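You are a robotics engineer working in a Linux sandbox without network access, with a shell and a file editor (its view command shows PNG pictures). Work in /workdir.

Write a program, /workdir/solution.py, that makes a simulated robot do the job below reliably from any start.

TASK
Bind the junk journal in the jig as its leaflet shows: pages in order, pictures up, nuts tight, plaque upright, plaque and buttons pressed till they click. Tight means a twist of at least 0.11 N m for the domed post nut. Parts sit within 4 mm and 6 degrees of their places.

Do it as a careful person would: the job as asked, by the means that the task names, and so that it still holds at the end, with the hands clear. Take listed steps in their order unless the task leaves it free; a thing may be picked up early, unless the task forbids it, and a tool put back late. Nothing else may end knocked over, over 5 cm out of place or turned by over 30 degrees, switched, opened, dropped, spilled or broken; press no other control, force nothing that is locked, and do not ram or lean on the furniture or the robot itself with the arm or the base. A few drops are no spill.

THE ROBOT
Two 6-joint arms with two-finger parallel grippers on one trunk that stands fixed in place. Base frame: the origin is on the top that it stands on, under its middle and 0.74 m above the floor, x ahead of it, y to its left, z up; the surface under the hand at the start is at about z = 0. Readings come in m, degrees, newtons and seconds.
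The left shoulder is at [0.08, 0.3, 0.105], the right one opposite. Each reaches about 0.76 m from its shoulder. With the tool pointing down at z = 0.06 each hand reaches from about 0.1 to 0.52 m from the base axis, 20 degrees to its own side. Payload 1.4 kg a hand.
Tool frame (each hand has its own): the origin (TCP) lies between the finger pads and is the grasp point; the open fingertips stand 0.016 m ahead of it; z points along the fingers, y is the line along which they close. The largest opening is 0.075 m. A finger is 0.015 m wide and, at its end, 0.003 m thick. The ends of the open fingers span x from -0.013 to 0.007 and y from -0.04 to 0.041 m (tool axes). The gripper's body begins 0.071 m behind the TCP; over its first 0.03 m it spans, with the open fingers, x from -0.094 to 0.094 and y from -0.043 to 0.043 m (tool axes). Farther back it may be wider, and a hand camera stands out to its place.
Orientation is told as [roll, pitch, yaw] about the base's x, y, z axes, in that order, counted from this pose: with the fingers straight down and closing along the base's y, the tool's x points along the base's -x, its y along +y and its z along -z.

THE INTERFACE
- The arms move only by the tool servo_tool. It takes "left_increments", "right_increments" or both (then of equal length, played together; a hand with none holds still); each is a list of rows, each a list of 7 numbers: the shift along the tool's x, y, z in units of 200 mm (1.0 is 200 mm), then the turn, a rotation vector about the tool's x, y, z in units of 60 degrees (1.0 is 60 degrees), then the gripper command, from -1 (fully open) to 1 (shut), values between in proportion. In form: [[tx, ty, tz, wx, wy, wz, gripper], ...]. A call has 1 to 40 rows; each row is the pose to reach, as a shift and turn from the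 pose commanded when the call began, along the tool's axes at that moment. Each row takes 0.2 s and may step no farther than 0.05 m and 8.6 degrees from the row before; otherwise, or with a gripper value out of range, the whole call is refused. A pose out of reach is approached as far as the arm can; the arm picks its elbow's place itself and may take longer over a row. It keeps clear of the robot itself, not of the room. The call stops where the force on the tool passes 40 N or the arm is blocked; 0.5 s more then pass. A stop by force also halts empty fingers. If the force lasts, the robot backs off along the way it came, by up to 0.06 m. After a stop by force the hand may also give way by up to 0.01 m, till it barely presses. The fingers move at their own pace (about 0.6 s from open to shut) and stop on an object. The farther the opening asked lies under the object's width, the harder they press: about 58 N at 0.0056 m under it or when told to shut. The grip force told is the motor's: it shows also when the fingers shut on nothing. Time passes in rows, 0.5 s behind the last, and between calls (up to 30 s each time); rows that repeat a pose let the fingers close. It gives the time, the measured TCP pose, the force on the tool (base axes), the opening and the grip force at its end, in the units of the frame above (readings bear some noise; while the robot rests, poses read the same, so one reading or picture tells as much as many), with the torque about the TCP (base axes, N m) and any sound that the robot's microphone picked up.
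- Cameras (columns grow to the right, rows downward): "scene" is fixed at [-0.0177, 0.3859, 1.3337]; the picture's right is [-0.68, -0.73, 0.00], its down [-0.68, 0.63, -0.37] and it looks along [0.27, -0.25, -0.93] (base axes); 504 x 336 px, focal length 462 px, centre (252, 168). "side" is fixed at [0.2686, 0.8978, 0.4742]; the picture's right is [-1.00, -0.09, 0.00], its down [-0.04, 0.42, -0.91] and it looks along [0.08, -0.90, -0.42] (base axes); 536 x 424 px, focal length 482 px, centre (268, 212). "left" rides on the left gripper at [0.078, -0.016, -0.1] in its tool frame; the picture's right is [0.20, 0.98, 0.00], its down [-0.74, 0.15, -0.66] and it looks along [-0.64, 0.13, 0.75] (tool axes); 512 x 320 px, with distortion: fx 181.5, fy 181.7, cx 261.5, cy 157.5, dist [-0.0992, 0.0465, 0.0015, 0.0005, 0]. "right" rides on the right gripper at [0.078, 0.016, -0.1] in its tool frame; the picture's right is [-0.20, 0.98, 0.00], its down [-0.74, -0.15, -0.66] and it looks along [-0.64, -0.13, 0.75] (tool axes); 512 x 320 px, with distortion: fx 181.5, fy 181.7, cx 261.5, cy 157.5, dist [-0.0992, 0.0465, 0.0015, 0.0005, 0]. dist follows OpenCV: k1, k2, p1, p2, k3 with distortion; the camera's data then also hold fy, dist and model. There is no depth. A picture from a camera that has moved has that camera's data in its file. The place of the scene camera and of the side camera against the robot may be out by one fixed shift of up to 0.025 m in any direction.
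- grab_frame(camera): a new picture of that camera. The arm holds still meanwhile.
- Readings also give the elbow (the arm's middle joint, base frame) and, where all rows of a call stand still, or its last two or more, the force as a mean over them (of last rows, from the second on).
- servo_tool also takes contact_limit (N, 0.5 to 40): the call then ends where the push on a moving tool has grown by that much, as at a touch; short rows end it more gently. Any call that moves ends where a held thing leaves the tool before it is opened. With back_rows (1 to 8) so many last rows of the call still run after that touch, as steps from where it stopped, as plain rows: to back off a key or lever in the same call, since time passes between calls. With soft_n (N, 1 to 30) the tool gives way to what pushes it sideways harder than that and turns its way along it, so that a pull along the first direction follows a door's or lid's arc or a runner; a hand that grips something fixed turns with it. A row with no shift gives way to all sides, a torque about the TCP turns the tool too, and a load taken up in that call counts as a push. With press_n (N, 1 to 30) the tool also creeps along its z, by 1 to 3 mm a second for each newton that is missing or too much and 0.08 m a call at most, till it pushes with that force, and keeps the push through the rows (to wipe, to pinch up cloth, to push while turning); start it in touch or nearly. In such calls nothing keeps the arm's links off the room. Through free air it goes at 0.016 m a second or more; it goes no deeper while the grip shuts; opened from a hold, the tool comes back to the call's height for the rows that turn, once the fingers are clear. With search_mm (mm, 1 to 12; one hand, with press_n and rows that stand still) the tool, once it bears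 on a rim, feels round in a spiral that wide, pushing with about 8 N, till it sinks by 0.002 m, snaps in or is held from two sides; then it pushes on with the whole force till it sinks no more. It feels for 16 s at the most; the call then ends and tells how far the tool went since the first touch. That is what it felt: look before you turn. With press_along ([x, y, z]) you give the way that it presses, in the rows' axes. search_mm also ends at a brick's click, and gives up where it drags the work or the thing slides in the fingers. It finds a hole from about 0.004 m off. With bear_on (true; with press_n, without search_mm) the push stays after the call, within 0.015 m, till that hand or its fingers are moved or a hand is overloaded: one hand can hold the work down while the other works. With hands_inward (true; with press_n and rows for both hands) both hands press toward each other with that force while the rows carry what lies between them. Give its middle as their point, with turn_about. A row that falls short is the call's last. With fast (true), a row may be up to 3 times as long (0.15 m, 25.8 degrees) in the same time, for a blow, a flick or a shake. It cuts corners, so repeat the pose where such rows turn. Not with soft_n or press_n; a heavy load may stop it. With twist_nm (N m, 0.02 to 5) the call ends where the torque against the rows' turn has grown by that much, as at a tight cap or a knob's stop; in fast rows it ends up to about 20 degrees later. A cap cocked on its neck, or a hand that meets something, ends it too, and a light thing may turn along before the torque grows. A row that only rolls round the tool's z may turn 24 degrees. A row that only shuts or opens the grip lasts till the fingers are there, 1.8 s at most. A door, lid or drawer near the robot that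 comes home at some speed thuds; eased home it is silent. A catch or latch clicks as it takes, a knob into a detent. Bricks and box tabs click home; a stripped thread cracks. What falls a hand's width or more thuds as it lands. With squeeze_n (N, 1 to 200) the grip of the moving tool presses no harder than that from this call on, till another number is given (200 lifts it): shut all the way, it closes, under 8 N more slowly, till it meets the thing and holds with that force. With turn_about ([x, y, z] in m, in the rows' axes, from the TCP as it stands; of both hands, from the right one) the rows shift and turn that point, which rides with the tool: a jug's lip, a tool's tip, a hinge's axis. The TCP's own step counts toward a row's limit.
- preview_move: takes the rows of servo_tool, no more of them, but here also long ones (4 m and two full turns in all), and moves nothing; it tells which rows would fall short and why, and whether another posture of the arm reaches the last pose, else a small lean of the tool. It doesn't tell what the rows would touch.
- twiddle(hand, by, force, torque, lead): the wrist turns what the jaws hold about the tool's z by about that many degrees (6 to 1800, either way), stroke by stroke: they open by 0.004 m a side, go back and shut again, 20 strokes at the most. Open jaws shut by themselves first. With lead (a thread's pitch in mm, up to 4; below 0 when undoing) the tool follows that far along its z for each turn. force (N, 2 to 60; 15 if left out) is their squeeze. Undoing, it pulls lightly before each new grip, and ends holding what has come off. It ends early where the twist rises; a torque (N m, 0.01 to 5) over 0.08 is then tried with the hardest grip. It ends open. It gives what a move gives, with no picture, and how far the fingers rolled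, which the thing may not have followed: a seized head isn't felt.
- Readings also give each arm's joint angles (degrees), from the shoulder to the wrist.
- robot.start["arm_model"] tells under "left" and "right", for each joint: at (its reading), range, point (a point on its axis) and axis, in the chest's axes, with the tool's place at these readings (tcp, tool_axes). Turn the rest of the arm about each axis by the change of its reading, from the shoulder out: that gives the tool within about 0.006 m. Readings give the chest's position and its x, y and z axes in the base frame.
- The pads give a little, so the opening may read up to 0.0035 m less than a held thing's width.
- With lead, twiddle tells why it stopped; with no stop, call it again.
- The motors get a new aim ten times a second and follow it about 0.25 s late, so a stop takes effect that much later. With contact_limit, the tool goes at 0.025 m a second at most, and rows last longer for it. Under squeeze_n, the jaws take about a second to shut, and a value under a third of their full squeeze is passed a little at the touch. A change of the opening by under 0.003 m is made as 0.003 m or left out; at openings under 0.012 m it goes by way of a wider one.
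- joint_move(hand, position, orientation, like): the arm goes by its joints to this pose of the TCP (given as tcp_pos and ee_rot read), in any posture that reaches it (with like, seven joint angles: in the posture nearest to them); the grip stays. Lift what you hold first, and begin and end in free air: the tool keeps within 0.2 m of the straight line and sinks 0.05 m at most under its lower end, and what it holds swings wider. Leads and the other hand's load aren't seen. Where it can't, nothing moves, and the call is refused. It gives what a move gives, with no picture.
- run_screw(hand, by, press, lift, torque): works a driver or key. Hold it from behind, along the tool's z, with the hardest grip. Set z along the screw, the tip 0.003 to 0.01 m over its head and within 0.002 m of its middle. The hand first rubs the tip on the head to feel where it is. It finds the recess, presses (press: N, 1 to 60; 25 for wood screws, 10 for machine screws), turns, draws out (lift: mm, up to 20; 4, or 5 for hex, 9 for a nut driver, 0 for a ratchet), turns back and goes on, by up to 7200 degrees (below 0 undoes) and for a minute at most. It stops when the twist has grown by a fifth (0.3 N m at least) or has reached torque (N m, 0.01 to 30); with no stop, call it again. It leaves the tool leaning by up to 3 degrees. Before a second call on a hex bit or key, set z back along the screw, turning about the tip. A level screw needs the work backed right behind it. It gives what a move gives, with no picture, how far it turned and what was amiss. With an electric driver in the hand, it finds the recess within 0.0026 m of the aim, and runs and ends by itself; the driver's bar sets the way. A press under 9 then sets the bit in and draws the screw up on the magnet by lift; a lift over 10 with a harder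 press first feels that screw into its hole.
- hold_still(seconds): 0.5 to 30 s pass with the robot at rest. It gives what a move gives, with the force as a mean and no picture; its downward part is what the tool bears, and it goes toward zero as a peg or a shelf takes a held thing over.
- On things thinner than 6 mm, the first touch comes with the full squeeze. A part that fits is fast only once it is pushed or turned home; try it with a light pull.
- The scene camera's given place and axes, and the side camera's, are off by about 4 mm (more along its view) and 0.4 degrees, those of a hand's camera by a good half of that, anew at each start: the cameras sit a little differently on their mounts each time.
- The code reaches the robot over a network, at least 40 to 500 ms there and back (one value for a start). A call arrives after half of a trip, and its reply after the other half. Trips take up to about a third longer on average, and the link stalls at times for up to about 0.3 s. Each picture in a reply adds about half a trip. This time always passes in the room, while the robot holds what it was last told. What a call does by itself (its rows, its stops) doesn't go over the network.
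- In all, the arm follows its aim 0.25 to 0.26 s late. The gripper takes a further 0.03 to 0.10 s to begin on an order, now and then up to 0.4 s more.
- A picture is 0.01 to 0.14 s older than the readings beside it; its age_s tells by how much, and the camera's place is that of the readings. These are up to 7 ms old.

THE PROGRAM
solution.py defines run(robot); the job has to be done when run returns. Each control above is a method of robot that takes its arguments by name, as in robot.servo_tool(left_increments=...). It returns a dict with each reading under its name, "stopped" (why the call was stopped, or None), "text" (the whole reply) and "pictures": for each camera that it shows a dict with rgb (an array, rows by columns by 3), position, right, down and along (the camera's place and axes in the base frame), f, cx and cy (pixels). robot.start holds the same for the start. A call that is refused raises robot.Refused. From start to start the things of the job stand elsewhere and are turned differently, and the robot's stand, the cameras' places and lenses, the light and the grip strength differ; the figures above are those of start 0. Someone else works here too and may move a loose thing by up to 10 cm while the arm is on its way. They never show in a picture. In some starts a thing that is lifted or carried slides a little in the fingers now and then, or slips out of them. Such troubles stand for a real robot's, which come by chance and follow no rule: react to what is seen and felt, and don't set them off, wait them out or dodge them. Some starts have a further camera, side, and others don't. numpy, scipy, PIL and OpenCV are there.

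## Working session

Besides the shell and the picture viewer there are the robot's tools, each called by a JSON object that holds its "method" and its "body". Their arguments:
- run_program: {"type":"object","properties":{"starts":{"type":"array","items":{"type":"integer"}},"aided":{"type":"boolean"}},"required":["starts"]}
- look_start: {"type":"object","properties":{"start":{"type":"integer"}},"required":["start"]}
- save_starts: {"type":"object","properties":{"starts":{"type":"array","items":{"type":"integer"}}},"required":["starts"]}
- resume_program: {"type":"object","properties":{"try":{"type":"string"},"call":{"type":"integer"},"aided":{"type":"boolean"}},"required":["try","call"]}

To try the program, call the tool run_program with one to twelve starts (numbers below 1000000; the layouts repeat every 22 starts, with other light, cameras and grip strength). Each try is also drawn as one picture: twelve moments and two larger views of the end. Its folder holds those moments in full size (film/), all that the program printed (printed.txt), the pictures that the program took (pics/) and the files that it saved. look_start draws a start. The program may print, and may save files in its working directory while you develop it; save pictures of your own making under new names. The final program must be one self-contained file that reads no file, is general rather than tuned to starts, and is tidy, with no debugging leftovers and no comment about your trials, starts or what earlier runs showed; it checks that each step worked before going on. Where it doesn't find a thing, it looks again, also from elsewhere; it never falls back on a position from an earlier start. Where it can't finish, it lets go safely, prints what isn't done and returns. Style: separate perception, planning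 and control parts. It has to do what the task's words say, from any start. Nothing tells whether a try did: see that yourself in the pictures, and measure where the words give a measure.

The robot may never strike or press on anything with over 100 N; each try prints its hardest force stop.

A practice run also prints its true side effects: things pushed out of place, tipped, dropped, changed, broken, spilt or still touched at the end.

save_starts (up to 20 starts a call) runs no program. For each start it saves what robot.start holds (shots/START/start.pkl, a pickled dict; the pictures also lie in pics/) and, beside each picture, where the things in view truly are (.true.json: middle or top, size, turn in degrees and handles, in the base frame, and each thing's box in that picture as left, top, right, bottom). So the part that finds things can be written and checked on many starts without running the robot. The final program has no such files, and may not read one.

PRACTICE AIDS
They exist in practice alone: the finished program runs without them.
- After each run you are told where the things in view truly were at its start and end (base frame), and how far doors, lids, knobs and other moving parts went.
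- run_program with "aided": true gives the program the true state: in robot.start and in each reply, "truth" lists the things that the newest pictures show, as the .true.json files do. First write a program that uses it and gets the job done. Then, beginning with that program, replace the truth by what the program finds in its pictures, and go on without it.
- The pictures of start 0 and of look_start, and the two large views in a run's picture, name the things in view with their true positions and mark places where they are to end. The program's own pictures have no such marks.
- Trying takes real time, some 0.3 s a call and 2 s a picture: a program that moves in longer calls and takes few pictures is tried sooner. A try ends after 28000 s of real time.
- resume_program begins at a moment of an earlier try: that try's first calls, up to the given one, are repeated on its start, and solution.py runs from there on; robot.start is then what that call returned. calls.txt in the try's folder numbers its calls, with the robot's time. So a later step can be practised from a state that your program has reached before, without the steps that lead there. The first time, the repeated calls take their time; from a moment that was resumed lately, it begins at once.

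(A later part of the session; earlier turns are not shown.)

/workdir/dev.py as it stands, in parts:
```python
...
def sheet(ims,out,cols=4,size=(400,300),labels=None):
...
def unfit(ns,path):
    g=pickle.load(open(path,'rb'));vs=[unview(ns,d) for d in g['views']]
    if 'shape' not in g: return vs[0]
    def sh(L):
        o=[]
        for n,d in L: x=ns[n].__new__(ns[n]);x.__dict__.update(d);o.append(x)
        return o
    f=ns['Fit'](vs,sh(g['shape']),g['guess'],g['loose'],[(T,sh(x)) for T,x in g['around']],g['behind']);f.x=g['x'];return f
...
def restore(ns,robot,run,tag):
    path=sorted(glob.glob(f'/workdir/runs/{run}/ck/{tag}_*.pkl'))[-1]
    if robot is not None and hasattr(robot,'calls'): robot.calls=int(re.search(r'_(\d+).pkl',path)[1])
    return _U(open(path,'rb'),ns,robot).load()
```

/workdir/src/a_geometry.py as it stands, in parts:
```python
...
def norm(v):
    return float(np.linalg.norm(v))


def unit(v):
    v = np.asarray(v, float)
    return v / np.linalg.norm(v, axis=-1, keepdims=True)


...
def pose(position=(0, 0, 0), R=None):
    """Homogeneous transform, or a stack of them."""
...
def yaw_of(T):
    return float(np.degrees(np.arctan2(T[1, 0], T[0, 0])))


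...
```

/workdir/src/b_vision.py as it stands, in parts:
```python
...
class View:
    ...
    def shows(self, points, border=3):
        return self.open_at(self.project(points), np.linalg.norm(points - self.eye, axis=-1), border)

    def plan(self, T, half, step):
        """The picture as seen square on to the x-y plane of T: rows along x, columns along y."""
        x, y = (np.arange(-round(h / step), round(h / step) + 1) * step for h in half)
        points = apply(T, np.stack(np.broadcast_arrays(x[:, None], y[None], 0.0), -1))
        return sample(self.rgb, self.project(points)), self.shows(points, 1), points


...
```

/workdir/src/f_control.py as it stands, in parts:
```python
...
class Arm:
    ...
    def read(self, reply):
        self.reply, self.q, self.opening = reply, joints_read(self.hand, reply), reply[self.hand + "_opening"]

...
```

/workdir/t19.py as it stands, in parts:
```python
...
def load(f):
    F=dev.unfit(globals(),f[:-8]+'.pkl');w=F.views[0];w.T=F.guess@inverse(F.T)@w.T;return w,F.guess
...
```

{"method": "run_program", "body": {"starts": [11,12,13,14,15,16,17,18,19,20,21]}}

```text
start 11: the program ran to its end; ended at 192 s after 82 calls; force stops 0; side effects: none; picture: runs/017_start11/film.png
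truly, at the start (base frame, m): blue card page middle [0.326, -0.123, 0.098], turned -80.0 degrees; ledger page middle [0.176, -0.15, 0.074], turned -80.0 degrees; red card page middle [0.402, -0.11, 0.11], turned -80.0 degrees; green card page middle [0.276, -0.132, 0.09], turned -80.0 degrees; ledger page middle [0.201, -0.146, 0.078], turned -80.0 degrees; pink card page middle [0.376, -0.114, 0.106], turned -80.0 degrees; ledger page middle [0.226, -0.141, 0.082], turned -80.0 degrees; yellow card page middle [0.301, -0.128, 0.094], turned -80.0 degrees; purple card page middle [0.351, -0.119, 0.102], turned -80.0 degrees; ledger page middle [0.251, -0.137, 0.086], turned -80.0 degrees; front cover middle [0.426, -0.105, 0.117], turned -80.0 degrees; spine strip middle [0.383, 0.381, 0.018], turned -92.0 degrees; brass washer middle [0.42, 0.299, 0.018], turned 88.0 degrees; brass washer middle [0.375, 0.301, 0.018], turned 88.0 degrees; domed post nut middle [0.384, 0.057, 0.009], turned 167.0 degrees; snap button middle [0.131, 0.366, 0.004], turned -175.0 degrees
truly, at the end (base frame, m): blue card page middle [0.326, -0.123, 0.098], turned -80.0 degrees; ledger page middle [0.176, -0.15, 0.074], turned -80.0 degrees; red card page middle [0.402, -0.11, 0.11], turned -80.0 degrees; green card page middle [0.276, -0.132, 0.09], turned -80.0 degrees; ledger page middle [0.201, -0.146, 0.078], turned -80.0 degrees; pink card page middle [0.376, -0.114, 0.106], turned -80.0 degrees; ledger page middle [0.226, -0.141, 0.082], turned -80.0 degrees; yellow card page middle [0.301, -0.128, 0.094], turned -80.0 degrees; purple card page middle [0.351, -0.119, 0.102], turned -80.0 degrees; ledger page middle [0.251, -0.137, 0.086], turned -80.0 degrees; front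 cover middle [0.426, -0.105, 0.117], turned -80.0 degrees; spine strip middle [0.383, 0.381, 0.018], turned -92.0 degrees; brass washer middle [0.42, 0.299, 0.018], turned 88.0 degrees; brass washer middle [0.375, 0.301, 0.018], turned 88.0 degrees; domed post nut middle [0.384, 0.057, 0.009], turned 167.0 degrees; snap button middle [0.131, 0.366, 0.004], turned -175.0 degrees
calls 82 t 191.5 cpu 19

start 12: the program ran to its end; ended at 237 s after 91 calls; force stops 0; side effects: none; picture: runs/017_start12/film.png
truly, at the start (base frame, m): blue card page middle [0.344, -0.148, 0.098], turned -90.0 degrees; ledger page middle [0.191, -0.149, 0.074], turned -90.0 degrees; red card page middle [0.421, -0.147, 0.11], turned -90.0 degrees; green card page middle [0.293, -0.148, 0.09], turned -90.0 degrees; ledger page middle [0.217, -0.149, 0.078], turned -90.0 degrees; pink card page middle [0.395, -0.147, 0.106], turned -90.0 degrees; ledger page middle [0.242, -0.149, 0.082], turned -90.0 degrees; yellow card page middle [0.319, -0.148, 0.094], turned -90.0 degrees; purple card page middle [0.37, -0.148, 0.102], turned -90.0 degrees; ledger page middle [0.268, -0.149, 0.086], turned -90.0 degrees; front cover middle [0.445, -0.147, 0.117], turned -90.0 degrees; spine strip middle [0.313, 0.363, 0.018], turned -99.0 degrees; brass washer middle [0.34, 0.278, 0.018], turned 81.0 degrees; brass washer middle [0.296, 0.285, 0.018], turned 81.0 degrees; domed post nut middle [0.449, 0.222, 0.009], turned -147.0 degrees; snap button middle [0.39, 0.118, 0.004], turned -126.0 degrees
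truly, at the end (base frame, m): blue card page middle [0.344, -0.148, 0.098], turned -90.0 degrees; ledger page middle [0.191, -0.149, 0.074], turned -90.0 degrees; red card page middle [0.421, -0.147, 0.11], turned -90.0 degrees; green card page middle [0.293, -0.148, 0.09], turned -90.0 degrees; ledger page middle [0.217, -0.149, 0.078], turned -90.0 degrees; pink card page middle [0.395, -0.147, 0.106], turned -90.0 degrees; ledger page middle [0.242, -0.149, 0.082], turned -90.0 degrees; yellow card page middle [0.319, -0.148, 0.094], turned -90.0 degrees; purple card page middle [0.37, -0.148, 0.102], turned -90.0 degrees; ledger page middle [0.268, -0.149, 0.086], turned -90.0 degrees; front cover middle [0.445, -0.147, 0.117], turned -90.0 degrees; spine strip middle [0.313, 0.363, 0.018], turned -99.0 degrees; brass washer middle [0.296, 0.285, 0.018], turned 81.0 degrees; domed post nut middle [0.449, 0.222, 0.009], turned -147.0 degrees; snap button middle [0.39, 0.118, 0.004], turned -126.0 degrees; domed post nut middle [0.402, 0.171, 0.009], turned 59.0 degrees
calls 91 t 237.1 cpu 22

start 13: the program ran to its end; ended at 251 s after 95 calls; force stops 0; side effects: none; picture: runs/017_start13/film.png
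truly, at the start (base frame, m): blue card page middle [0.294, -0.16, 0.098], turned -85.0 degrees; ledger page middle [0.142, -0.172, 0.074], turned -85.0 degrees; red card page middle [0.37, -0.154, 0.11], turned -85.0 degrees; green card page middle [0.243, -0.164, 0.09], turned -85.0 degrees; ledger page middle [0.167, -0.17, 0.078], turned -85.0 degrees; pink card page middle [0.345, -0.156, 0.106], turned -85.0 degrees; ledger page middle [0.192, -0.168, 0.082], turned -85.0 degrees; yellow card page middle [0.269, -0.162, 0.094], turned -85.0 degrees; purple card page middle [0.319, -0.158, 0.102], turned -85.0 degrees; ledger page middle [0.218, -0.166, 0.086], turned -85.0 degrees; front cover middle [0.395, -0.152, 0.117], turned -85.0 degrees; spine strip middle [0.346, 0.291, 0.018], turned -77.0 degrees; brass washer middle [0.403, 0.223, 0.018], turned 103.0 degrees; brass washer middle [0.359, 0.212, 0.018], turned 103.0 degrees; domed post nut middle [0.466, 0.06, 0.009], turned -151.0 degrees; snap button middle [0.422, 0.248, 0.012], turned -52.0 degrees
truly, at the end (base frame, m): blue card page middle [0.294, -0.16, 0.098], turned -85.0 degrees; ledger page middle [0.142, -0.172, 0.074], turned -85.0 degrees; red card page middle [0.37, -0.154, 0.11], turned -85.0 degrees; green card page middle [0.243, -0.164, 0.09], turned -85.0 degrees; ledger page middle [0.167, -0.17, 0.078], turned -85.0 degrees; pink card page middle [0.345, -0.156, 0.106], turned -85.0 degrees; ledger page middle [0.192, -0.168, 0.082], turned -85.0 degrees; yellow card page middle [0.269, -0.162, 0.094], turned -85.0 degrees; purple card page middle [0.319, -0.158, 0.102], turned -85.0 degrees; ledger page middle [0.218, -0.166, 0.086], turned -85.0 degrees; front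 cover middle [0.395, -0.152, 0.117], turned -85.0 degrees; spine strip middle [0.346, 0.291, 0.018], turned -77.0 degrees; brass washer middle [0.403, 0.223, 0.018], turned 103.0 degrees; brass washer middle [0.359, 0.212, 0.018], turned 103.0 degrees; domed post nut middle [0.466, 0.06, 0.009], turned -151.0 degrees; snap button middle [0.422, 0.248, 0.012], turned -52.0 degrees
calls 95 t 251.1 cpu 23

start 14: the program ran to its end; ended at 222 s after 90 calls; force stops 0; side effects: none; picture: runs/017_start14/film.png
truly, at the start (base frame, m): blue card page middle [0.367, -0.414, 0.098], turned -73.0 degrees; ledger page middle [0.221, -0.459, 0.074], turned -73.0 degrees; red card page middle [0.44, -0.392, 0.11], turned -73.0 degrees; green card page middle [0.319, -0.429, 0.09], turned -73.0 degrees; ledger page middle [0.245, -0.452, 0.078], turned -73.0 degrees; pink card page middle [0.416, -0.399, 0.106], turned -73.0 degrees; ledger page middle [0.27, -0.444, 0.082], turned -73.0 degrees; yellow card page middle [0.343, -0.422, 0.094], turned -73.0 degrees; purple card page middle [0.392, -0.407, 0.102], turned -73.0 degrees; ledger page middle [0.294, -0.437, 0.086], turned -73.0 degrees; front cover middle [0.464, -0.385, 0.117], turned -73.0 degrees; spine strip middle [0.258, 0.094, 0.018], turned -56.0 degrees; brass washer middle [0.336, 0.05, 0.018], turned 124.0 degrees; brass washer middle [0.298, 0.025, 0.018], turned 124.0 degrees; domed post nut middle [0.129, -0.21, 0.009], turned 37.0 degrees; snap button middle [0.456, -0.126, 0.004], turned 120.0 degrees
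truly, at the end (base frame, m): blue card page middle [0.367, -0.414, 0.098], turned -73.0 degrees; ledger page middle [0.221, -0.459, 0.074], turned -73.0 degrees; red card page middle [0.44, -0.392, 0.11], turned -73.0 degrees; green card page middle [0.319, -0.429, 0.09], turned -73.0 degrees; ledger page middle [0.245, -0.452, 0.078], turned -73.0 degrees; pink card page middle [0.416, -0.399, 0.106], turned -73.0 degrees; ledger page middle [0.27, -0.444, 0.082], turned -73.0 degrees; yellow card page middle [0.343, -0.422, 0.094], turned -73.0 degrees; purple card page middle [0.392, -0.407, 0.102], turned -73.0 degrees; ledger page middle [0.294, -0.437, 0.086], turned -73.0 degrees; front cover middle [0.464, -0.385, 0.117], turned -73.0 degrees; spine strip middle [0.258, 0.094, 0.018], turned -56.0 degrees; brass washer middle [0.336, 0.05, 0.018], turned 124.0 degrees; brass washer middle [0.298, 0.025, 0.018], turned 124.0 degrees; domed post nut middle [0.129, -0.21, 0.009], turned 37.0 degrees; snap button middle [0.456, -0.126, 0.004], turned 120.0 degrees
calls 90 t 222.2 cpu 22

start 15: the program ran to its end; ended at 225 s after 86 calls; force stops 0; side effects: none; picture: runs/017_start15/film.png
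truly, at the start (base frame, m): blue card page middle [0.37, -0.511, 0.098], turned -88.0 degrees; ledger page middle [0.217, -0.515, 0.074], turned -88.0 degrees; red card page middle [0.447, -0.508, 0.11], turned -88.0 degrees; green card page middle [0.319, -0.512, 0.09], turned -88.0 degrees; ledger page middle [0.243, -0.515, 0.078], turned -88.0 degrees; pink card page middle [0.421, -0.509, 0.106], turned -88.0 degrees; ledger page middle [0.268, -0.514, 0.082], turned -88.0 degrees; yellow card page middle [0.345, -0.512, 0.094], turned -88.0 degrees; purple card page middle [0.396, -0.51, 0.102], turned -88.0 degrees; ledger page middle [0.294, -0.513, 0.086], turned -88.0 degrees; front cover middle [0.471, -0.508, 0.117], turned -88.0 degrees; spine strip middle [0.417, -0.059, 0.018], turned -100.0 degrees; brass washer middle [0.442, -0.145, 0.018], turned 80.0 degrees; brass washer middle [0.398, -0.137, 0.018], turned 80.0 degrees; domed post nut middle [0.187, -0.06, 0.009], turned 100.0 degrees; snap button middle [0.108, -0.024, 0.004], turned -147.0 degrees
truly, at the end (base frame, m): blue card page middle [0.37, -0.511, 0.098], turned -88.0 degrees; ledger page middle [0.217, -0.515, 0.074], turned -88.0 degrees; red card page middle [0.447, -0.508, 0.11], turned -88.0 degrees; green card page middle [0.319, -0.512, 0.09], turned -88.0 degrees; ledger page middle [0.243, -0.515, 0.078], turned -88.0 degrees; pink card page middle [0.421, -0.509, 0.106], turned -88.0 degrees; ledger page middle [0.268, -0.514, 0.082], turned -88.0 degrees; yellow card page middle [0.345, -0.512, 0.094], turned -88.0 degrees; purple card page middle [0.396, -0.51, 0.102], turned -88.0 degrees; ledger page middle [0.294, -0.513, 0.086], turned -88.0 degrees;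 front cover middle [0.471, -0.508, 0.117], turned -88.0 degrees; spine strip middle [0.417, -0.059, 0.018], turned -100.0 degrees; brass washer middle [0.442, -0.145, 0.018], turned 80.0 degrees; brass washer middle [0.398, -0.137, 0.018], turned 80.0 degrees; domed post nut middle [0.187, -0.06, 0.009], turned 100.0 degrees; snap button middle [0.108, -0.024, 0.004], turned -147.0 degrees
calls 86 t 224.4 cpu 20

start 16: the program ran to its end; ended at 240 s after 91 calls; force stops 0; side effects: none; picture: runs/017_start16/film.png
truly, at the start (base frame, m): blue card page middle [0.332, -0.163, 0.098], turned -108.0 degrees; ledger page middle [0.186, -0.116, 0.074], turned -108.0 degrees; red card page middle [0.404, -0.186, 0.11], turned -108.0 degrees; green card page middle [0.283, -0.147, 0.09], turned -108.0 degrees; ledger page middle [0.21, -0.124, 0.078], turned -108.0 degrees; pink card page middle [0.38, -0.178, 0.106], turned -108.0 degrees; ledger page middle [0.234, -0.132, 0.082], turned -108.0 degrees; yellow card page middle [0.307, -0.155, 0.094], turned -108.0 degrees; purple card page middle [0.356, -0.17, 0.102], turned -108.0 degrees; ledger page middle [0.259, -0.139, 0.086], turned -108.0 degrees; front cover middle [0.428, -0.194, 0.117], turned -108.0 degrees; spine strip middle [0.41, 0.275, 0.018], turned -90.0 degrees; brass washer middle [0.45, 0.195, 0.018], turned 90.0 degrees; brass washer middle [0.405, 0.195, 0.018], turned 90.0 degrees; domed post nut middle [0.307, 0.196, 0.017], turned 146.0 degrees; snap button middle [0.206, 0.026, 0.004], turned 23.0 degrees
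truly, at the end (base frame, m): blue card page middle [0.332, -0.163, 0.098], turned -108.0 degrees; ledger page middle [0.186, -0.116, 0.074], turned -108.0 degrees; red card page middle [0.404, -0.186, 0.11], turned -108.0 degrees; green card page middle [0.283, -0.147, 0.09], turned -108.0 degrees; ledger page middle [0.21, -0.124, 0.078], turned -108.0 degrees; pink card page middle [0.38, -0.178, 0.106], turned -108.0 degrees; ledger page middle [0.234, -0.132, 0.082], turned -108.0 degrees; yellow card page middle [0.307, -0.155, 0.094], turned -108.0 degrees; purple card page middle [0.356, -0.17, 0.102], turned -108.0 degrees; ledger page middle [0.259, -0.139, 0.086], turned -108.0 degrees; front cover middle [0.428, -0.194, 0.117], turned -108.0 degrees; spine strip middle [0.41, 0.275, 0.018], turned -90.0 degrees; brass washer middle [0.45, 0.195, 0.018], turned 90.0 degrees; brass washer middle [0.405, 0.195, 0.018], turned 90.0 degrees; domed post nut middle [0.307, 0.196, 0.017], turned 146.0 degrees; snap button middle [0.206, 0.026, 0.004], turned 23.0 degrees
calls 91 t 239.2 cpu 22

start 17: the program ran to its end; ended at 280 s after 93 calls; force stops 0; side effects: none; picture: runs/017_start17/film.png
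truly, at the start (base frame, m): blue card page middle [0.321, -0.144, 0.098], turned -93.0 degrees; ledger page middle [0.168, -0.137, 0.074], turned -93.0 degrees; red card page middle [0.398, -0.147, 0.11], turned -93.0 degrees; green card page middle [0.27, -0.141, 0.09], turned -93.0 degrees; ledger page middle [0.194, -0.138, 0.078], turned -93.0 degrees; pink card page middle [0.372, -0.146, 0.106], turned -93.0 degrees; ledger page middle [0.219, -0.139, 0.082], turned -93.0 degrees; yellow card page middle [0.296, -0.143, 0.094], turned -93.0 degrees; purple card page middle [0.347, -0.145, 0.102], turned -93.0 degrees; ledger page middle [0.245, -0.14, 0.086], turned -93.0 degrees; front cover middle [0.422, -0.148, 0.117], turned -93.0 degrees; spine strip middle [0.364, 0.353, 0.018], turned -91.0 degrees; brass washer middle [0.403, 0.272, 0.018], turned 89.0 degrees; brass washer middle [0.358, 0.273, 0.018], turned 89.0 degrees; domed post nut middle [0.186, 0.319, 0.01], turned 89.0 degrees; snap button middle [0.187, 0.097, 0.004], turned 136.0 degrees
truly, at the end (base frame, m): blue card page middle [0.321, -0.144, 0.098], turned -93.0 degrees; ledger page middle [0.168, -0.137, 0.074], turned -93.0 degrees; red card page middle [0.398, -0.147, 0.11], turned -93.0 degrees; green card page middle [0.27, -0.141, 0.09], turned -93.0 degrees; ledger page middle [0.194, -0.138, 0.078], turned -93.0 degrees; pink card page middle [0.372, -0.146, 0.106], turned -93.0 degrees; ledger page middle [0.219, -0.139, 0.082], turned -93.0 degrees; yellow card page middle [0.296, -0.143, 0.094], turned -93.0 degrees; purple card page middle [0.347, -0.145, 0.102], turned -93.0 degrees; ledger page middle [0.245, -0.14, 0.086], turned -93.0 degrees; front cover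 middle [0.422, -0.148, 0.117], turned -93.0 degrees; spine strip middle [0.364, 0.353, 0.018], turned -91.0 degrees; brass washer middle [0.403, 0.272, 0.018], turned 89.0 degrees; brass washer middle [0.358, 0.273, 0.018], turned 89.0 degrees; domed post nut middle [0.186, 0.319, 0.01], turned 89.0 degrees; snap button middle [0.187, 0.097, 0.004], turned 136.0 degrees
calls 93 t 278.7 cpu 21

start 18: the program ran to its end; ended at 247 s after 91 calls; force stops 0; side effects: none; picture: runs/017_start18/film.png
truly, at the start (base frame, m): blue card page middle [0.326, -0.1, 0.098], turned -87.0 degrees; ledger page middle [0.173, -0.109, 0.074], turned -87.0 degrees; red card page middle [0.402, -0.096, 0.11], turned -87.0 degrees; green card page middle [0.275, -0.103, 0.09], turned -87.0 degrees; ledger page middle [0.199, -0.108, 0.078], turned -87.0 degrees; pink card page middle [0.377, -0.097, 0.106], turned -87.0 degrees; ledger page middle [0.224, -0.106, 0.082], turned -87.0 degrees; yellow card page middle [0.301, -0.102, 0.094], turned -87.0 degrees; purple card page middle [0.352, -0.099, 0.102], turned -87.0 degrees; ledger page middle [0.25, -0.105, 0.086], turned -87.0 degrees; front cover middle [0.427, -0.095, 0.117], turned -87.0 degrees; spine strip middle [0.377, 0.342, 0.018], turned -93.0 degrees; brass washer middle [0.413, 0.26, 0.018], turned 87.0 degrees; brass washer middle [0.368, 0.263, 0.018], turned 87.0 degrees; domed post nut middle [0.423, 0.051, 0.009], turned 43.0 degrees; snap button middle [0.405, 0.0, 0.004], turned -12.0 degrees
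truly, at the end (base frame, m): blue card page middle [0.326, -0.1, 0.098], turned -87.0 degrees; ledger page middle [0.173, -0.109, 0.074], turned -87.0 degrees; red card page middle [0.402, -0.096, 0.11], turned -87.0 degrees; green card page middle [0.275, -0.103, 0.09], turned -87.0 degrees; ledger page middle [0.199, -0.108, 0.078], turned -87.0 degrees; pink card page middle [0.377, -0.097, 0.106], turned -87.0 degrees; ledger page middle [0.224, -0.106, 0.082], turned -87.0 degrees; yellow card page middle [0.301, -0.102, 0.094], turned -87.0 degrees; purple card page middle [0.352, -0.099, 0.102], turned -87.0 degrees; ledger page middle [0.25, -0.105, 0.086], turned -87.0 degrees; front cover middle [0.427, -0.095, 0.117], turned -87.0 degrees; spine strip middle [0.377, 0.342, 0.018], turned -93.0 degrees; brass washer middle [0.413, 0.26, 0.018], turned 87.0 degrees; brass washer middle [0.368, 0.263, 0.018], turned 87.0 degrees; domed post nut middle [0.423, 0.051, 0.009], turned 43.0 degrees; snap button middle [0.405, 0.0, 0.004], turned -12.0 degrees
calls 91 t 246.3 cpu 19

start 19: the program ran to its end; ended at 291 s after 96 calls; force stops 0; side effects: none; picture: runs/017_start19/film.png
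truly, at the start (base frame, m): blue card page middle [0.33, -0.171, 0.098], turned -94.0 degrees; ledger page middle [0.177, -0.159, 0.074], turned -94.0 degrees; red card page middle [0.406, -0.176, 0.11], turned -94.0 degrees; green card page middle [0.279, -0.167, 0.09], turned -94.0 degrees; ledger page middle [0.203, -0.161, 0.078], turned -94.0 degrees; pink card page middle [0.381, -0.174, 0.106], turned -94.0 degrees; ledger page middle [0.228, -0.163, 0.082], turned -94.0 degrees; yellow card page middle [0.305, -0.169, 0.094], turned -94.0 degrees; purple card page middle [0.355, -0.172, 0.102], turned -94.0 degrees; ledger page middle [0.254, -0.165, 0.086], turned -94.0 degrees; front cover middle [0.431, -0.178, 0.117], turned -94.0 degrees; spine strip middle [0.441, 0.239, 0.018], turned -91.0 degrees; brass washer middle [0.48, 0.159, 0.018], turned 89.0 degrees; brass washer middle [0.435, 0.16, 0.018], turned 89.0 degrees; domed post nut middle [0.466, 0.024, 0.009], turned 160.0 degrees; snap button middle [0.156, 0.06, 0.004], turned -18.0 degrees
truly, at the end (base frame, m): blue card page middle [0.33, -0.171, 0.098], turned -94.0 degrees; ledger page middle [0.177, -0.159, 0.074], turned -94.0 degrees; red card page middle [0.406, -0.176, 0.11], turned -94.0 degrees; green card page middle [0.279, -0.167, 0.09], turned -94.0 degrees; ledger page middle [0.203, -0.161, 0.078], turned -94.0 degrees; pink card page middle [0.381, -0.174, 0.106], turned -94.0 degrees; ledger page middle [0.228, -0.163, 0.082], turned -94.0 degrees; yellow card page middle [0.305, -0.169, 0.094], turned -94.0 degrees; purple card page middle [0.355, -0.172, 0.102], turned -94.0 degrees; ledger page middle [0.254, -0.165, 0.086], turned -94.0 degrees; front cover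 middle [0.431, -0.178, 0.117], turned -94.0 degrees; spine strip middle [0.441, 0.239, 0.018], turned -91.0 degrees; brass washer middle [0.48, 0.159, 0.018], turned 89.0 degrees; brass washer middle [0.435, 0.16, 0.018], turned 89.0 degrees; domed post nut middle [0.466, 0.024, 0.009], turned 160.0 degrees; snap button middle [0.156, 0.06, 0.004], turned -18.0 degrees
calls 96 t 290.3 cpu 23

start 20: the program ran to its end; ended at 276 s after 92 calls; force stops 0; side effects: none; picture: runs/017_start20/film.png
truly, at the start (base frame, m): blue card page middle [0.343, -0.153, 0.098], turned -75.0 degrees; ledger page middle [0.195, -0.193, 0.074], turned -75.0 degrees; red card page middle [0.417, -0.132, 0.11], turned -75.0 degrees; green card page middle [0.294, -0.166, 0.09], turned -75.0 degrees; ledger page middle [0.22, -0.187, 0.078], turned -75.0 degrees; pink card page middle [0.392, -0.139, 0.106], turned -75.0 degrees; ledger page middle [0.244, -0.18, 0.082], turned -75.0 degrees; yellow card page middle [0.318, -0.159, 0.094], turned -75.0 degrees; purple card page middle [0.367, -0.146, 0.102], turned -75.0 degrees; ledger page middle [0.269, -0.173, 0.086], turned -75.0 degrees; front cover middle [0.44, -0.126, 0.117], turned -75.0 degrees; spine strip middle [0.35, 0.303, 0.018], turned -96.0 degrees; brass washer middle [0.382, 0.219, 0.018], turned 84.0 degrees; brass washer middle [0.338, 0.224, 0.018], turned 84.0 degrees; domed post nut middle [0.196, -0.018, 0.009], turned -132.0 degrees; snap button middle [0.349, 0.38, 0.004], turned -2.0 degrees
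truly, at the end (base frame, m): blue card page middle [0.343, -0.153, 0.098], turned -75.0 degrees; ledger page middle [0.195, -0.193, 0.074], turned -75.0 degrees; red card page middle [0.417, -0.132, 0.11], turned -75.0 degrees; green card page middle [0.294, -0.166, 0.09], turned -75.0 degrees; ledger page middle [0.22, -0.187, 0.078], turned -75.0 degrees; pink card page middle [0.392, -0.139, 0.106], turned -75.0 degrees; ledger page middle [0.244, -0.18, 0.082], turned -75.0 degrees; yellow card page middle [0.318, -0.159, 0.094], turned -75.0 degrees; purple card page middle [0.367, -0.146, 0.102], turned -75.0 degrees; ledger page middle [0.269, -0.173, 0.086], turned -75.0 degrees; front cover middle [0.44, -0.126, 0.117], turned -75.0 degrees; spine strip middle [0.35, 0.303, 0.018], turned -96.0 degrees; brass washer middle [0.382, 0.219, 0.018], turned 84.0 degrees; brass washer middle [0.338, 0.224, 0.018], turned 84.0 degrees; domed post nut middle [0.118, -0.055, 0.009], turned -132.0 degrees; snap button middle [0.349, 0.38, 0.004], turned -2.0 degrees
calls 92 t 275.6 cpu 21

start 21: the program ran to its end; ended at 272 s after 92 calls; force stops 0; side effects: none; picture: runs/017_start21/film.png
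truly, at the start (base frame, m): blue card page middle [0.292, -0.133, 0.098], turned -83.0 degrees; ledger page middle [0.14, -0.151, 0.074], turned -83.0 degrees; red card page middle [0.368, -0.124, 0.11], turned -83.0 degrees; green card page middle [0.241, -0.139, 0.09], turned -83.0 degrees; ledger page middle [0.165, -0.148, 0.078], turned -83.0 degrees; pink card page middle [0.342, -0.127, 0.106], turned -83.0 degrees; ledger page middle [0.19, -0.145, 0.082], turned -83.0 degrees; yellow card page middle [0.266, -0.136, 0.094], turned -83.0 degrees; purple card page middle [0.317, -0.13, 0.102], turned -83.0 degrees; ledger page middle [0.216, -0.142, 0.086], turned -83.0 degrees; front cover middle [0.392, -0.121, 0.117], turned -83.0 degrees; spine strip middle [0.342, 0.411, 0.018], turned -87.0 degrees; brass washer middle [0.386, 0.333, 0.018], turned 93.0 degrees; brass washer middle [0.341, 0.331, 0.018], turned 93.0 degrees; domed post nut middle [0.227, 0.221, 0.009], turned -5.0 degrees; snap button middle [0.475, 0.324, 0.004], turned 4.0 degrees
truly, at the end (base frame, m): blue card page middle [0.292, -0.133, 0.098], turned -83.0 degrees; ledger page middle [0.14, -0.151, 0.074], turned -83.0 degrees; red card page middle [0.368, -0.124, 0.11], turned -83.0 degrees; green card page middle [0.241, -0.139, 0.09], turned -83.0 degrees; ledger page middle [0.165, -0.148, 0.078], turned -83.0 degrees; pink card page middle [0.342, -0.127, 0.106], turned -83.0 degrees; ledger page middle [0.19, -0.145, 0.082], turned -83.0 degrees; yellow card page middle [0.266, -0.136, 0.094], turned -83.0 degrees; purple card page middle [0.317, -0.13, 0.102], turned -83.0 degrees; ledger page middle [0.216, -0.142, 0.086], turned -83.0 degrees; front cover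 middle [0.392, -0.121, 0.117], turned -83.0 degrees; spine strip middle [0.342, 0.411, 0.018], turned -87.0 degrees; brass washer middle [0.386, 0.333, 0.018], turned 93.0 degrees; brass washer middle [0.341, 0.331, 0.018], turned 93.0 degrees; domed post nut middle [0.227, 0.221, 0.009], turned -5.0 degrees; snap button middle [0.456, 0.246, 0.004], turned 2.0 degrees
calls 92 t 271.1 cpu 24
```

```bash
cd /workdir
cat > t20.py <<'E'
import os;os.environ['OPENBLAS_NUM_THREADS']='1'
import sys,re,glob,cv2,numpy as np,dev,pickle
DEV={};dev.load(globals())
STARTS=[0,1,2,3,4,5,28,7,8,10,11,12,13,14,15,16,17,18,19,20,21]
def rundir(s): return (glob.glob(f'/workdir/runs/01[67]_start{s}'))[0]
def bench(s): return dev.restore(globals(),None,rundir(s).split('/')[-1],'cal').bench
def view(s,n): return dev.unfit(globals(),f'{rundir(s)}/f/{int(n):03d}.pkl')
def closeups(s):
    L=open(rundir(s)+'/log.txt').read();out=[]
    for m in re.finditer(r'#(\d+) (button|plaque|brass) \[(.*?)\] \[(.*?)\] (\S+)',L):
        v=view(s,m[1]);out.append((int(m[1]),m[2],v,v.eye-np.array(m[4].split(),float),float(m[5])))
    return out
def surveys(s): return [view(s,m[1]) for m in re.finditer(r'#(\d+) survey',open(rundir(s)+'/log.txt').read())]
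def crop(v,p,half,w):
    z=unit(v.eye-p);up=Z if z[2]<.93 else X;y=unit(np.cross(z,up));T=pose(p,np.stack([np.cross(y,z),y,z],1))
    return v.plan(T,(half,half),2*half/w)[0][::-1,::-1,::-1].astype(np.uint8).copy()
if __name__=='__main__':
    ims=[];lab=[]
    for s in map(int,sys.argv[1:]):
        C=closeups(s)[:16]
        for n,k,v,p,st in C: ims.append(crop(v,p,.04 if k=='plaque' else .026,100));lab.append(f'{s}:{n} {st:.2f}')
        ims+=[None]*(16-len(C));lab+=['']*(16-len(C))
    dev.sheet(ims,'v/a.png',16,(100,100),lab)
E
python t20.py 0 1 2 3 4 5 28 7 8 10; cp v/a.png v/b.png; python t20.py 11 12 13 14 15 16 17 18 19 20 21
```

```text
(no output)
```

View /workdir/v/b.png

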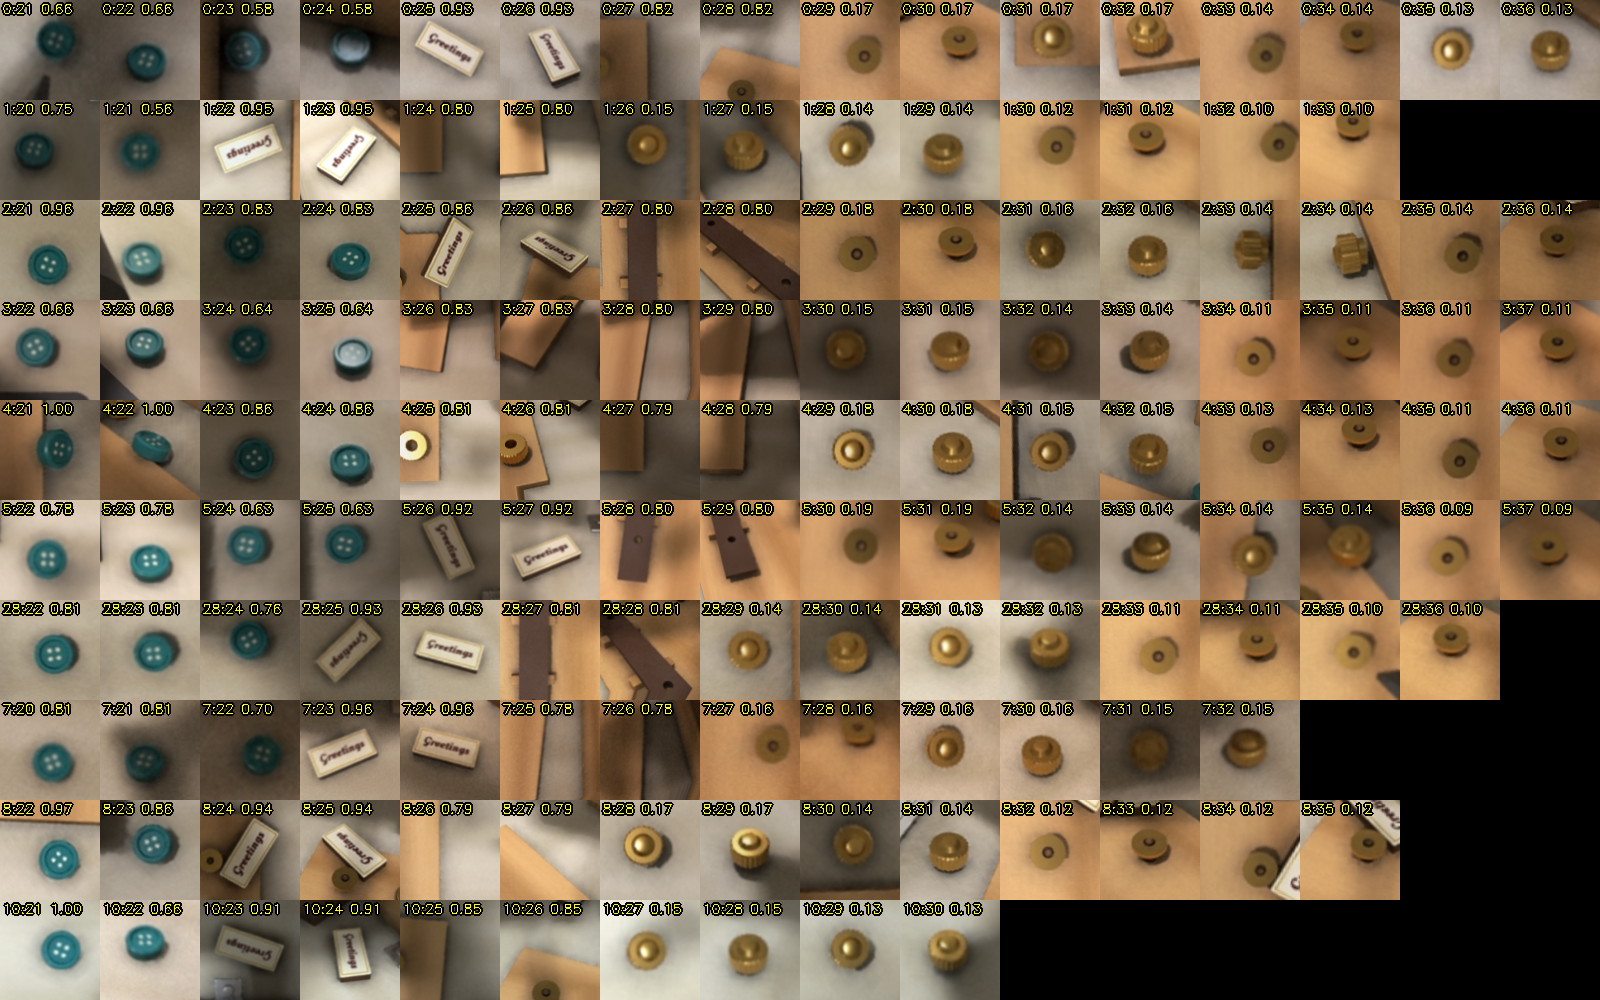

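View /workdir/v/a.png

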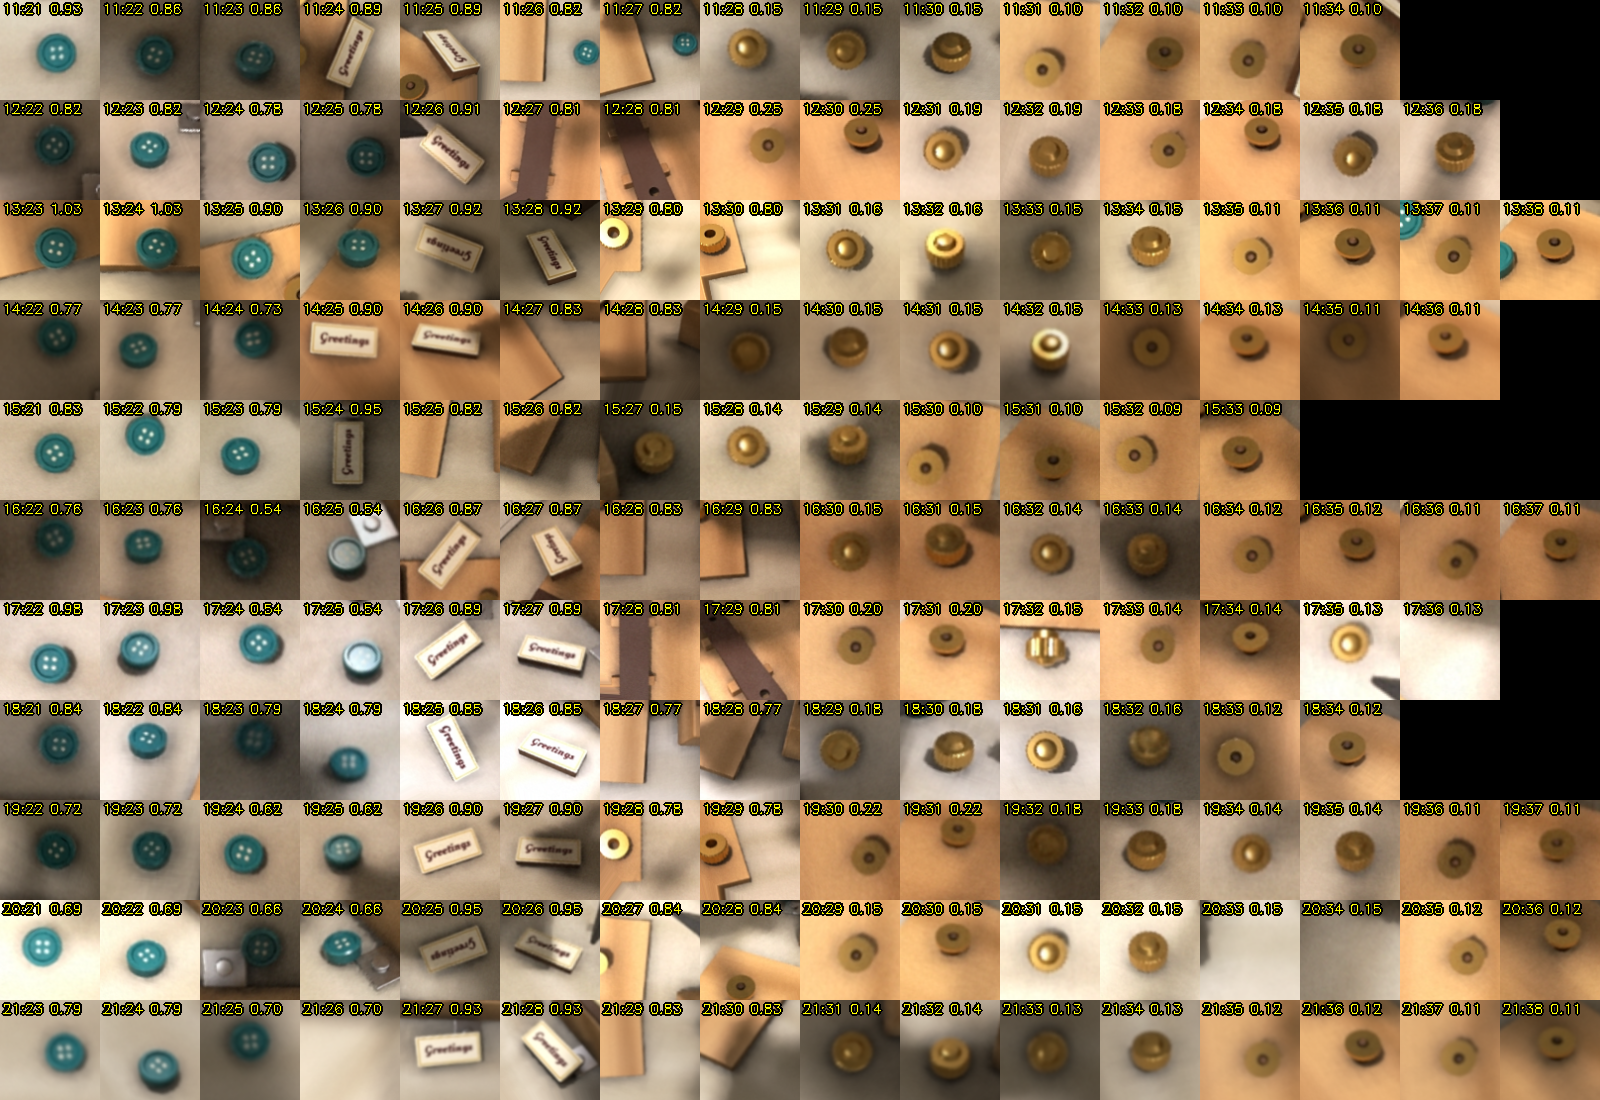

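```bash
cd /workdir; cat > t21.py <<'E'
from t20 import *
def mosaic(s,step=.001):
    b=bench(s);acc=0;W=0
    for v in surveys(s):
        im,_,P=v.plan(b.jig@pose((*SEARCH_AREA.mean(1),.008)),np.ptp(SEARCH_AREA,axis=1)/2+.03,step)
        d=P-v.eye;w=v.shows(P)*(np.abs(d[...,2])/np.linalg.norm(d,axis=-1)**2)**12*1e-5
        acc=acc+im*w[...,None];W=W+w
    return (acc/(W[...,None]+1e-12))[::-1,::-1,::-1].astype(np.uint8)
if __name__=='__main__':
    S=list(map(int,sys.argv[1:]));dev.sheet([mosaic(s) for s in S],'v/a.png',min(len(S),3),(626,536) if len(S)<3 else (520,446),S)
E
python t21.py 3 4
```

```text
(no output)
```

View /workdir/v/a.png

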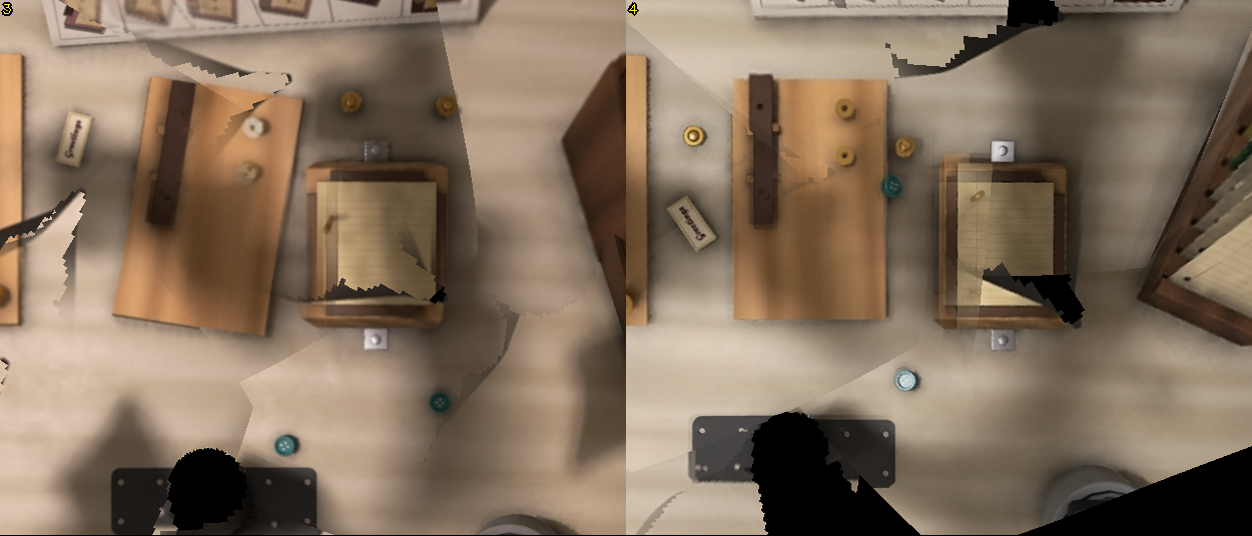

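```bash
cd /workdir; cat > t22.py <<'E'
from t20 import *
for s in (3,4):
    b=bench(s)
    for k,st,T in pickle.load(open(rundir(s)+'/hints.pkl','rb')):
        if k=='plaque': print(s,round(st,2),(T[:2,3]-b.jig[:2,3]).round(3),round(yaw_of(T)))
ims=[]
for s,d in((3,(.1,.3)),(4,(.02,.31))):
    b=bench(s)
    for v in surveys(s): ims.append(v.plan(b.jig@pose((*d,.01)),(.05,.05),.0006)[0][::-1,::-1,::-1].astype(np.uint8))
dev.sheet(ims,'v/a.png',6,(167,167))
E
python t22.py | tr '\n' ';'
```

```text
3 0.73 [0.114 0.079] 80;3 0.73 [-0.063  0.104] 80;3 0.73 [-0.038  0.344] 88;3 0.83 [-0.075  0.103] 80;3 0.72 [ 0.214 -0.05 ] 0;3 0.67 [-0.089  0.146] -8;3 0.76 [0.198 0.298] -176;3 0.74 [0.105 0.301] 72;3 0.69 [0.039 0.245] -96;3 0.81 [-0.068  0.103] 80;3 0.8 [-0.042  0.098] 80;3 0.77 [0.024 0.088] 80;3 0.76 [-0.078  0.1  ] 80;3 0.75 [-0.09   0.152] -8;3 0.74 [-0.093  0.131] -8;3 0.71 [-0.077  0.23 ] -8;3 0.62 [-0.018  0.253] -96;4 0.73 [-0.077  0.151] 0;4 0.73 [-0.057  0.344] -88;4 0.7 [0.13  0.116] 88;4 0.75 [0.088 0.112] -88;4 0.73 [0.027 0.112] -88;4 0.73 [0.118 0.112] -88;4 0.79 [-0.059  0.11 ] -88;4 0.76 [ 0.149 -0.098] 40;4 0.63 [-0.077  0.174] 0;4 0.78 [0.022 0.308] 128;4 0.73 [-0.011  0.27 ] 96;4 0.62 [0.018 0.344] -88;4 0.81 [-0.056  0.344] 88;4 0.76 [-0.053  0.113] 88;4 0.72 [0.141 0.228] -88;
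```

View /workdir/v/a.png

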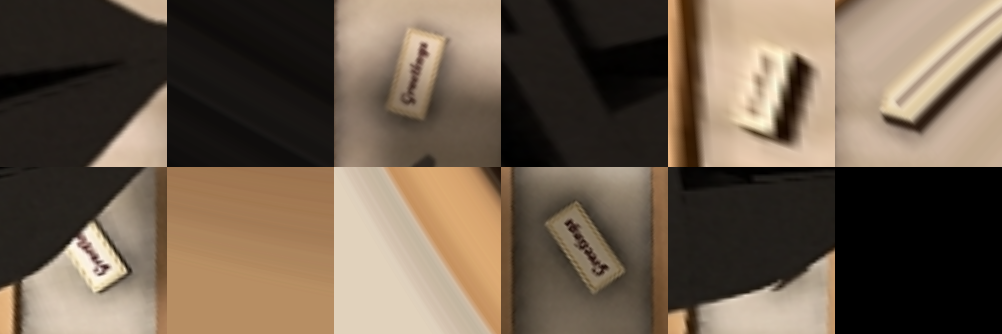

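```bash
cd /workdir; cat > t23.py <<'E'
from t20 import *
ims=[];lab=[]
for s,ns in((2,(21,24,25,26,32,33,34,29,30,27)),(4,(21,22,30)),(17,(32,)),(11,(24,25)),(8,(24,25)),(16,(26,27)),(21,(27,28)),(20,(23,24)),(5,(34,35)),(13,(24,)),(0,(32,))):
    C={c[0]:c for c in closeups(s)}
    for n in ns:
        _,k,v,p,st=C[n];ims.append(crop(v,p,.04 if k=='plaque' else .022,220));lab.append(f'{s}:{n}')
dev.sheet(ims,'v/a.png',7,(220,220),lab)
E
python t23.py
```

```text
(no output)
```

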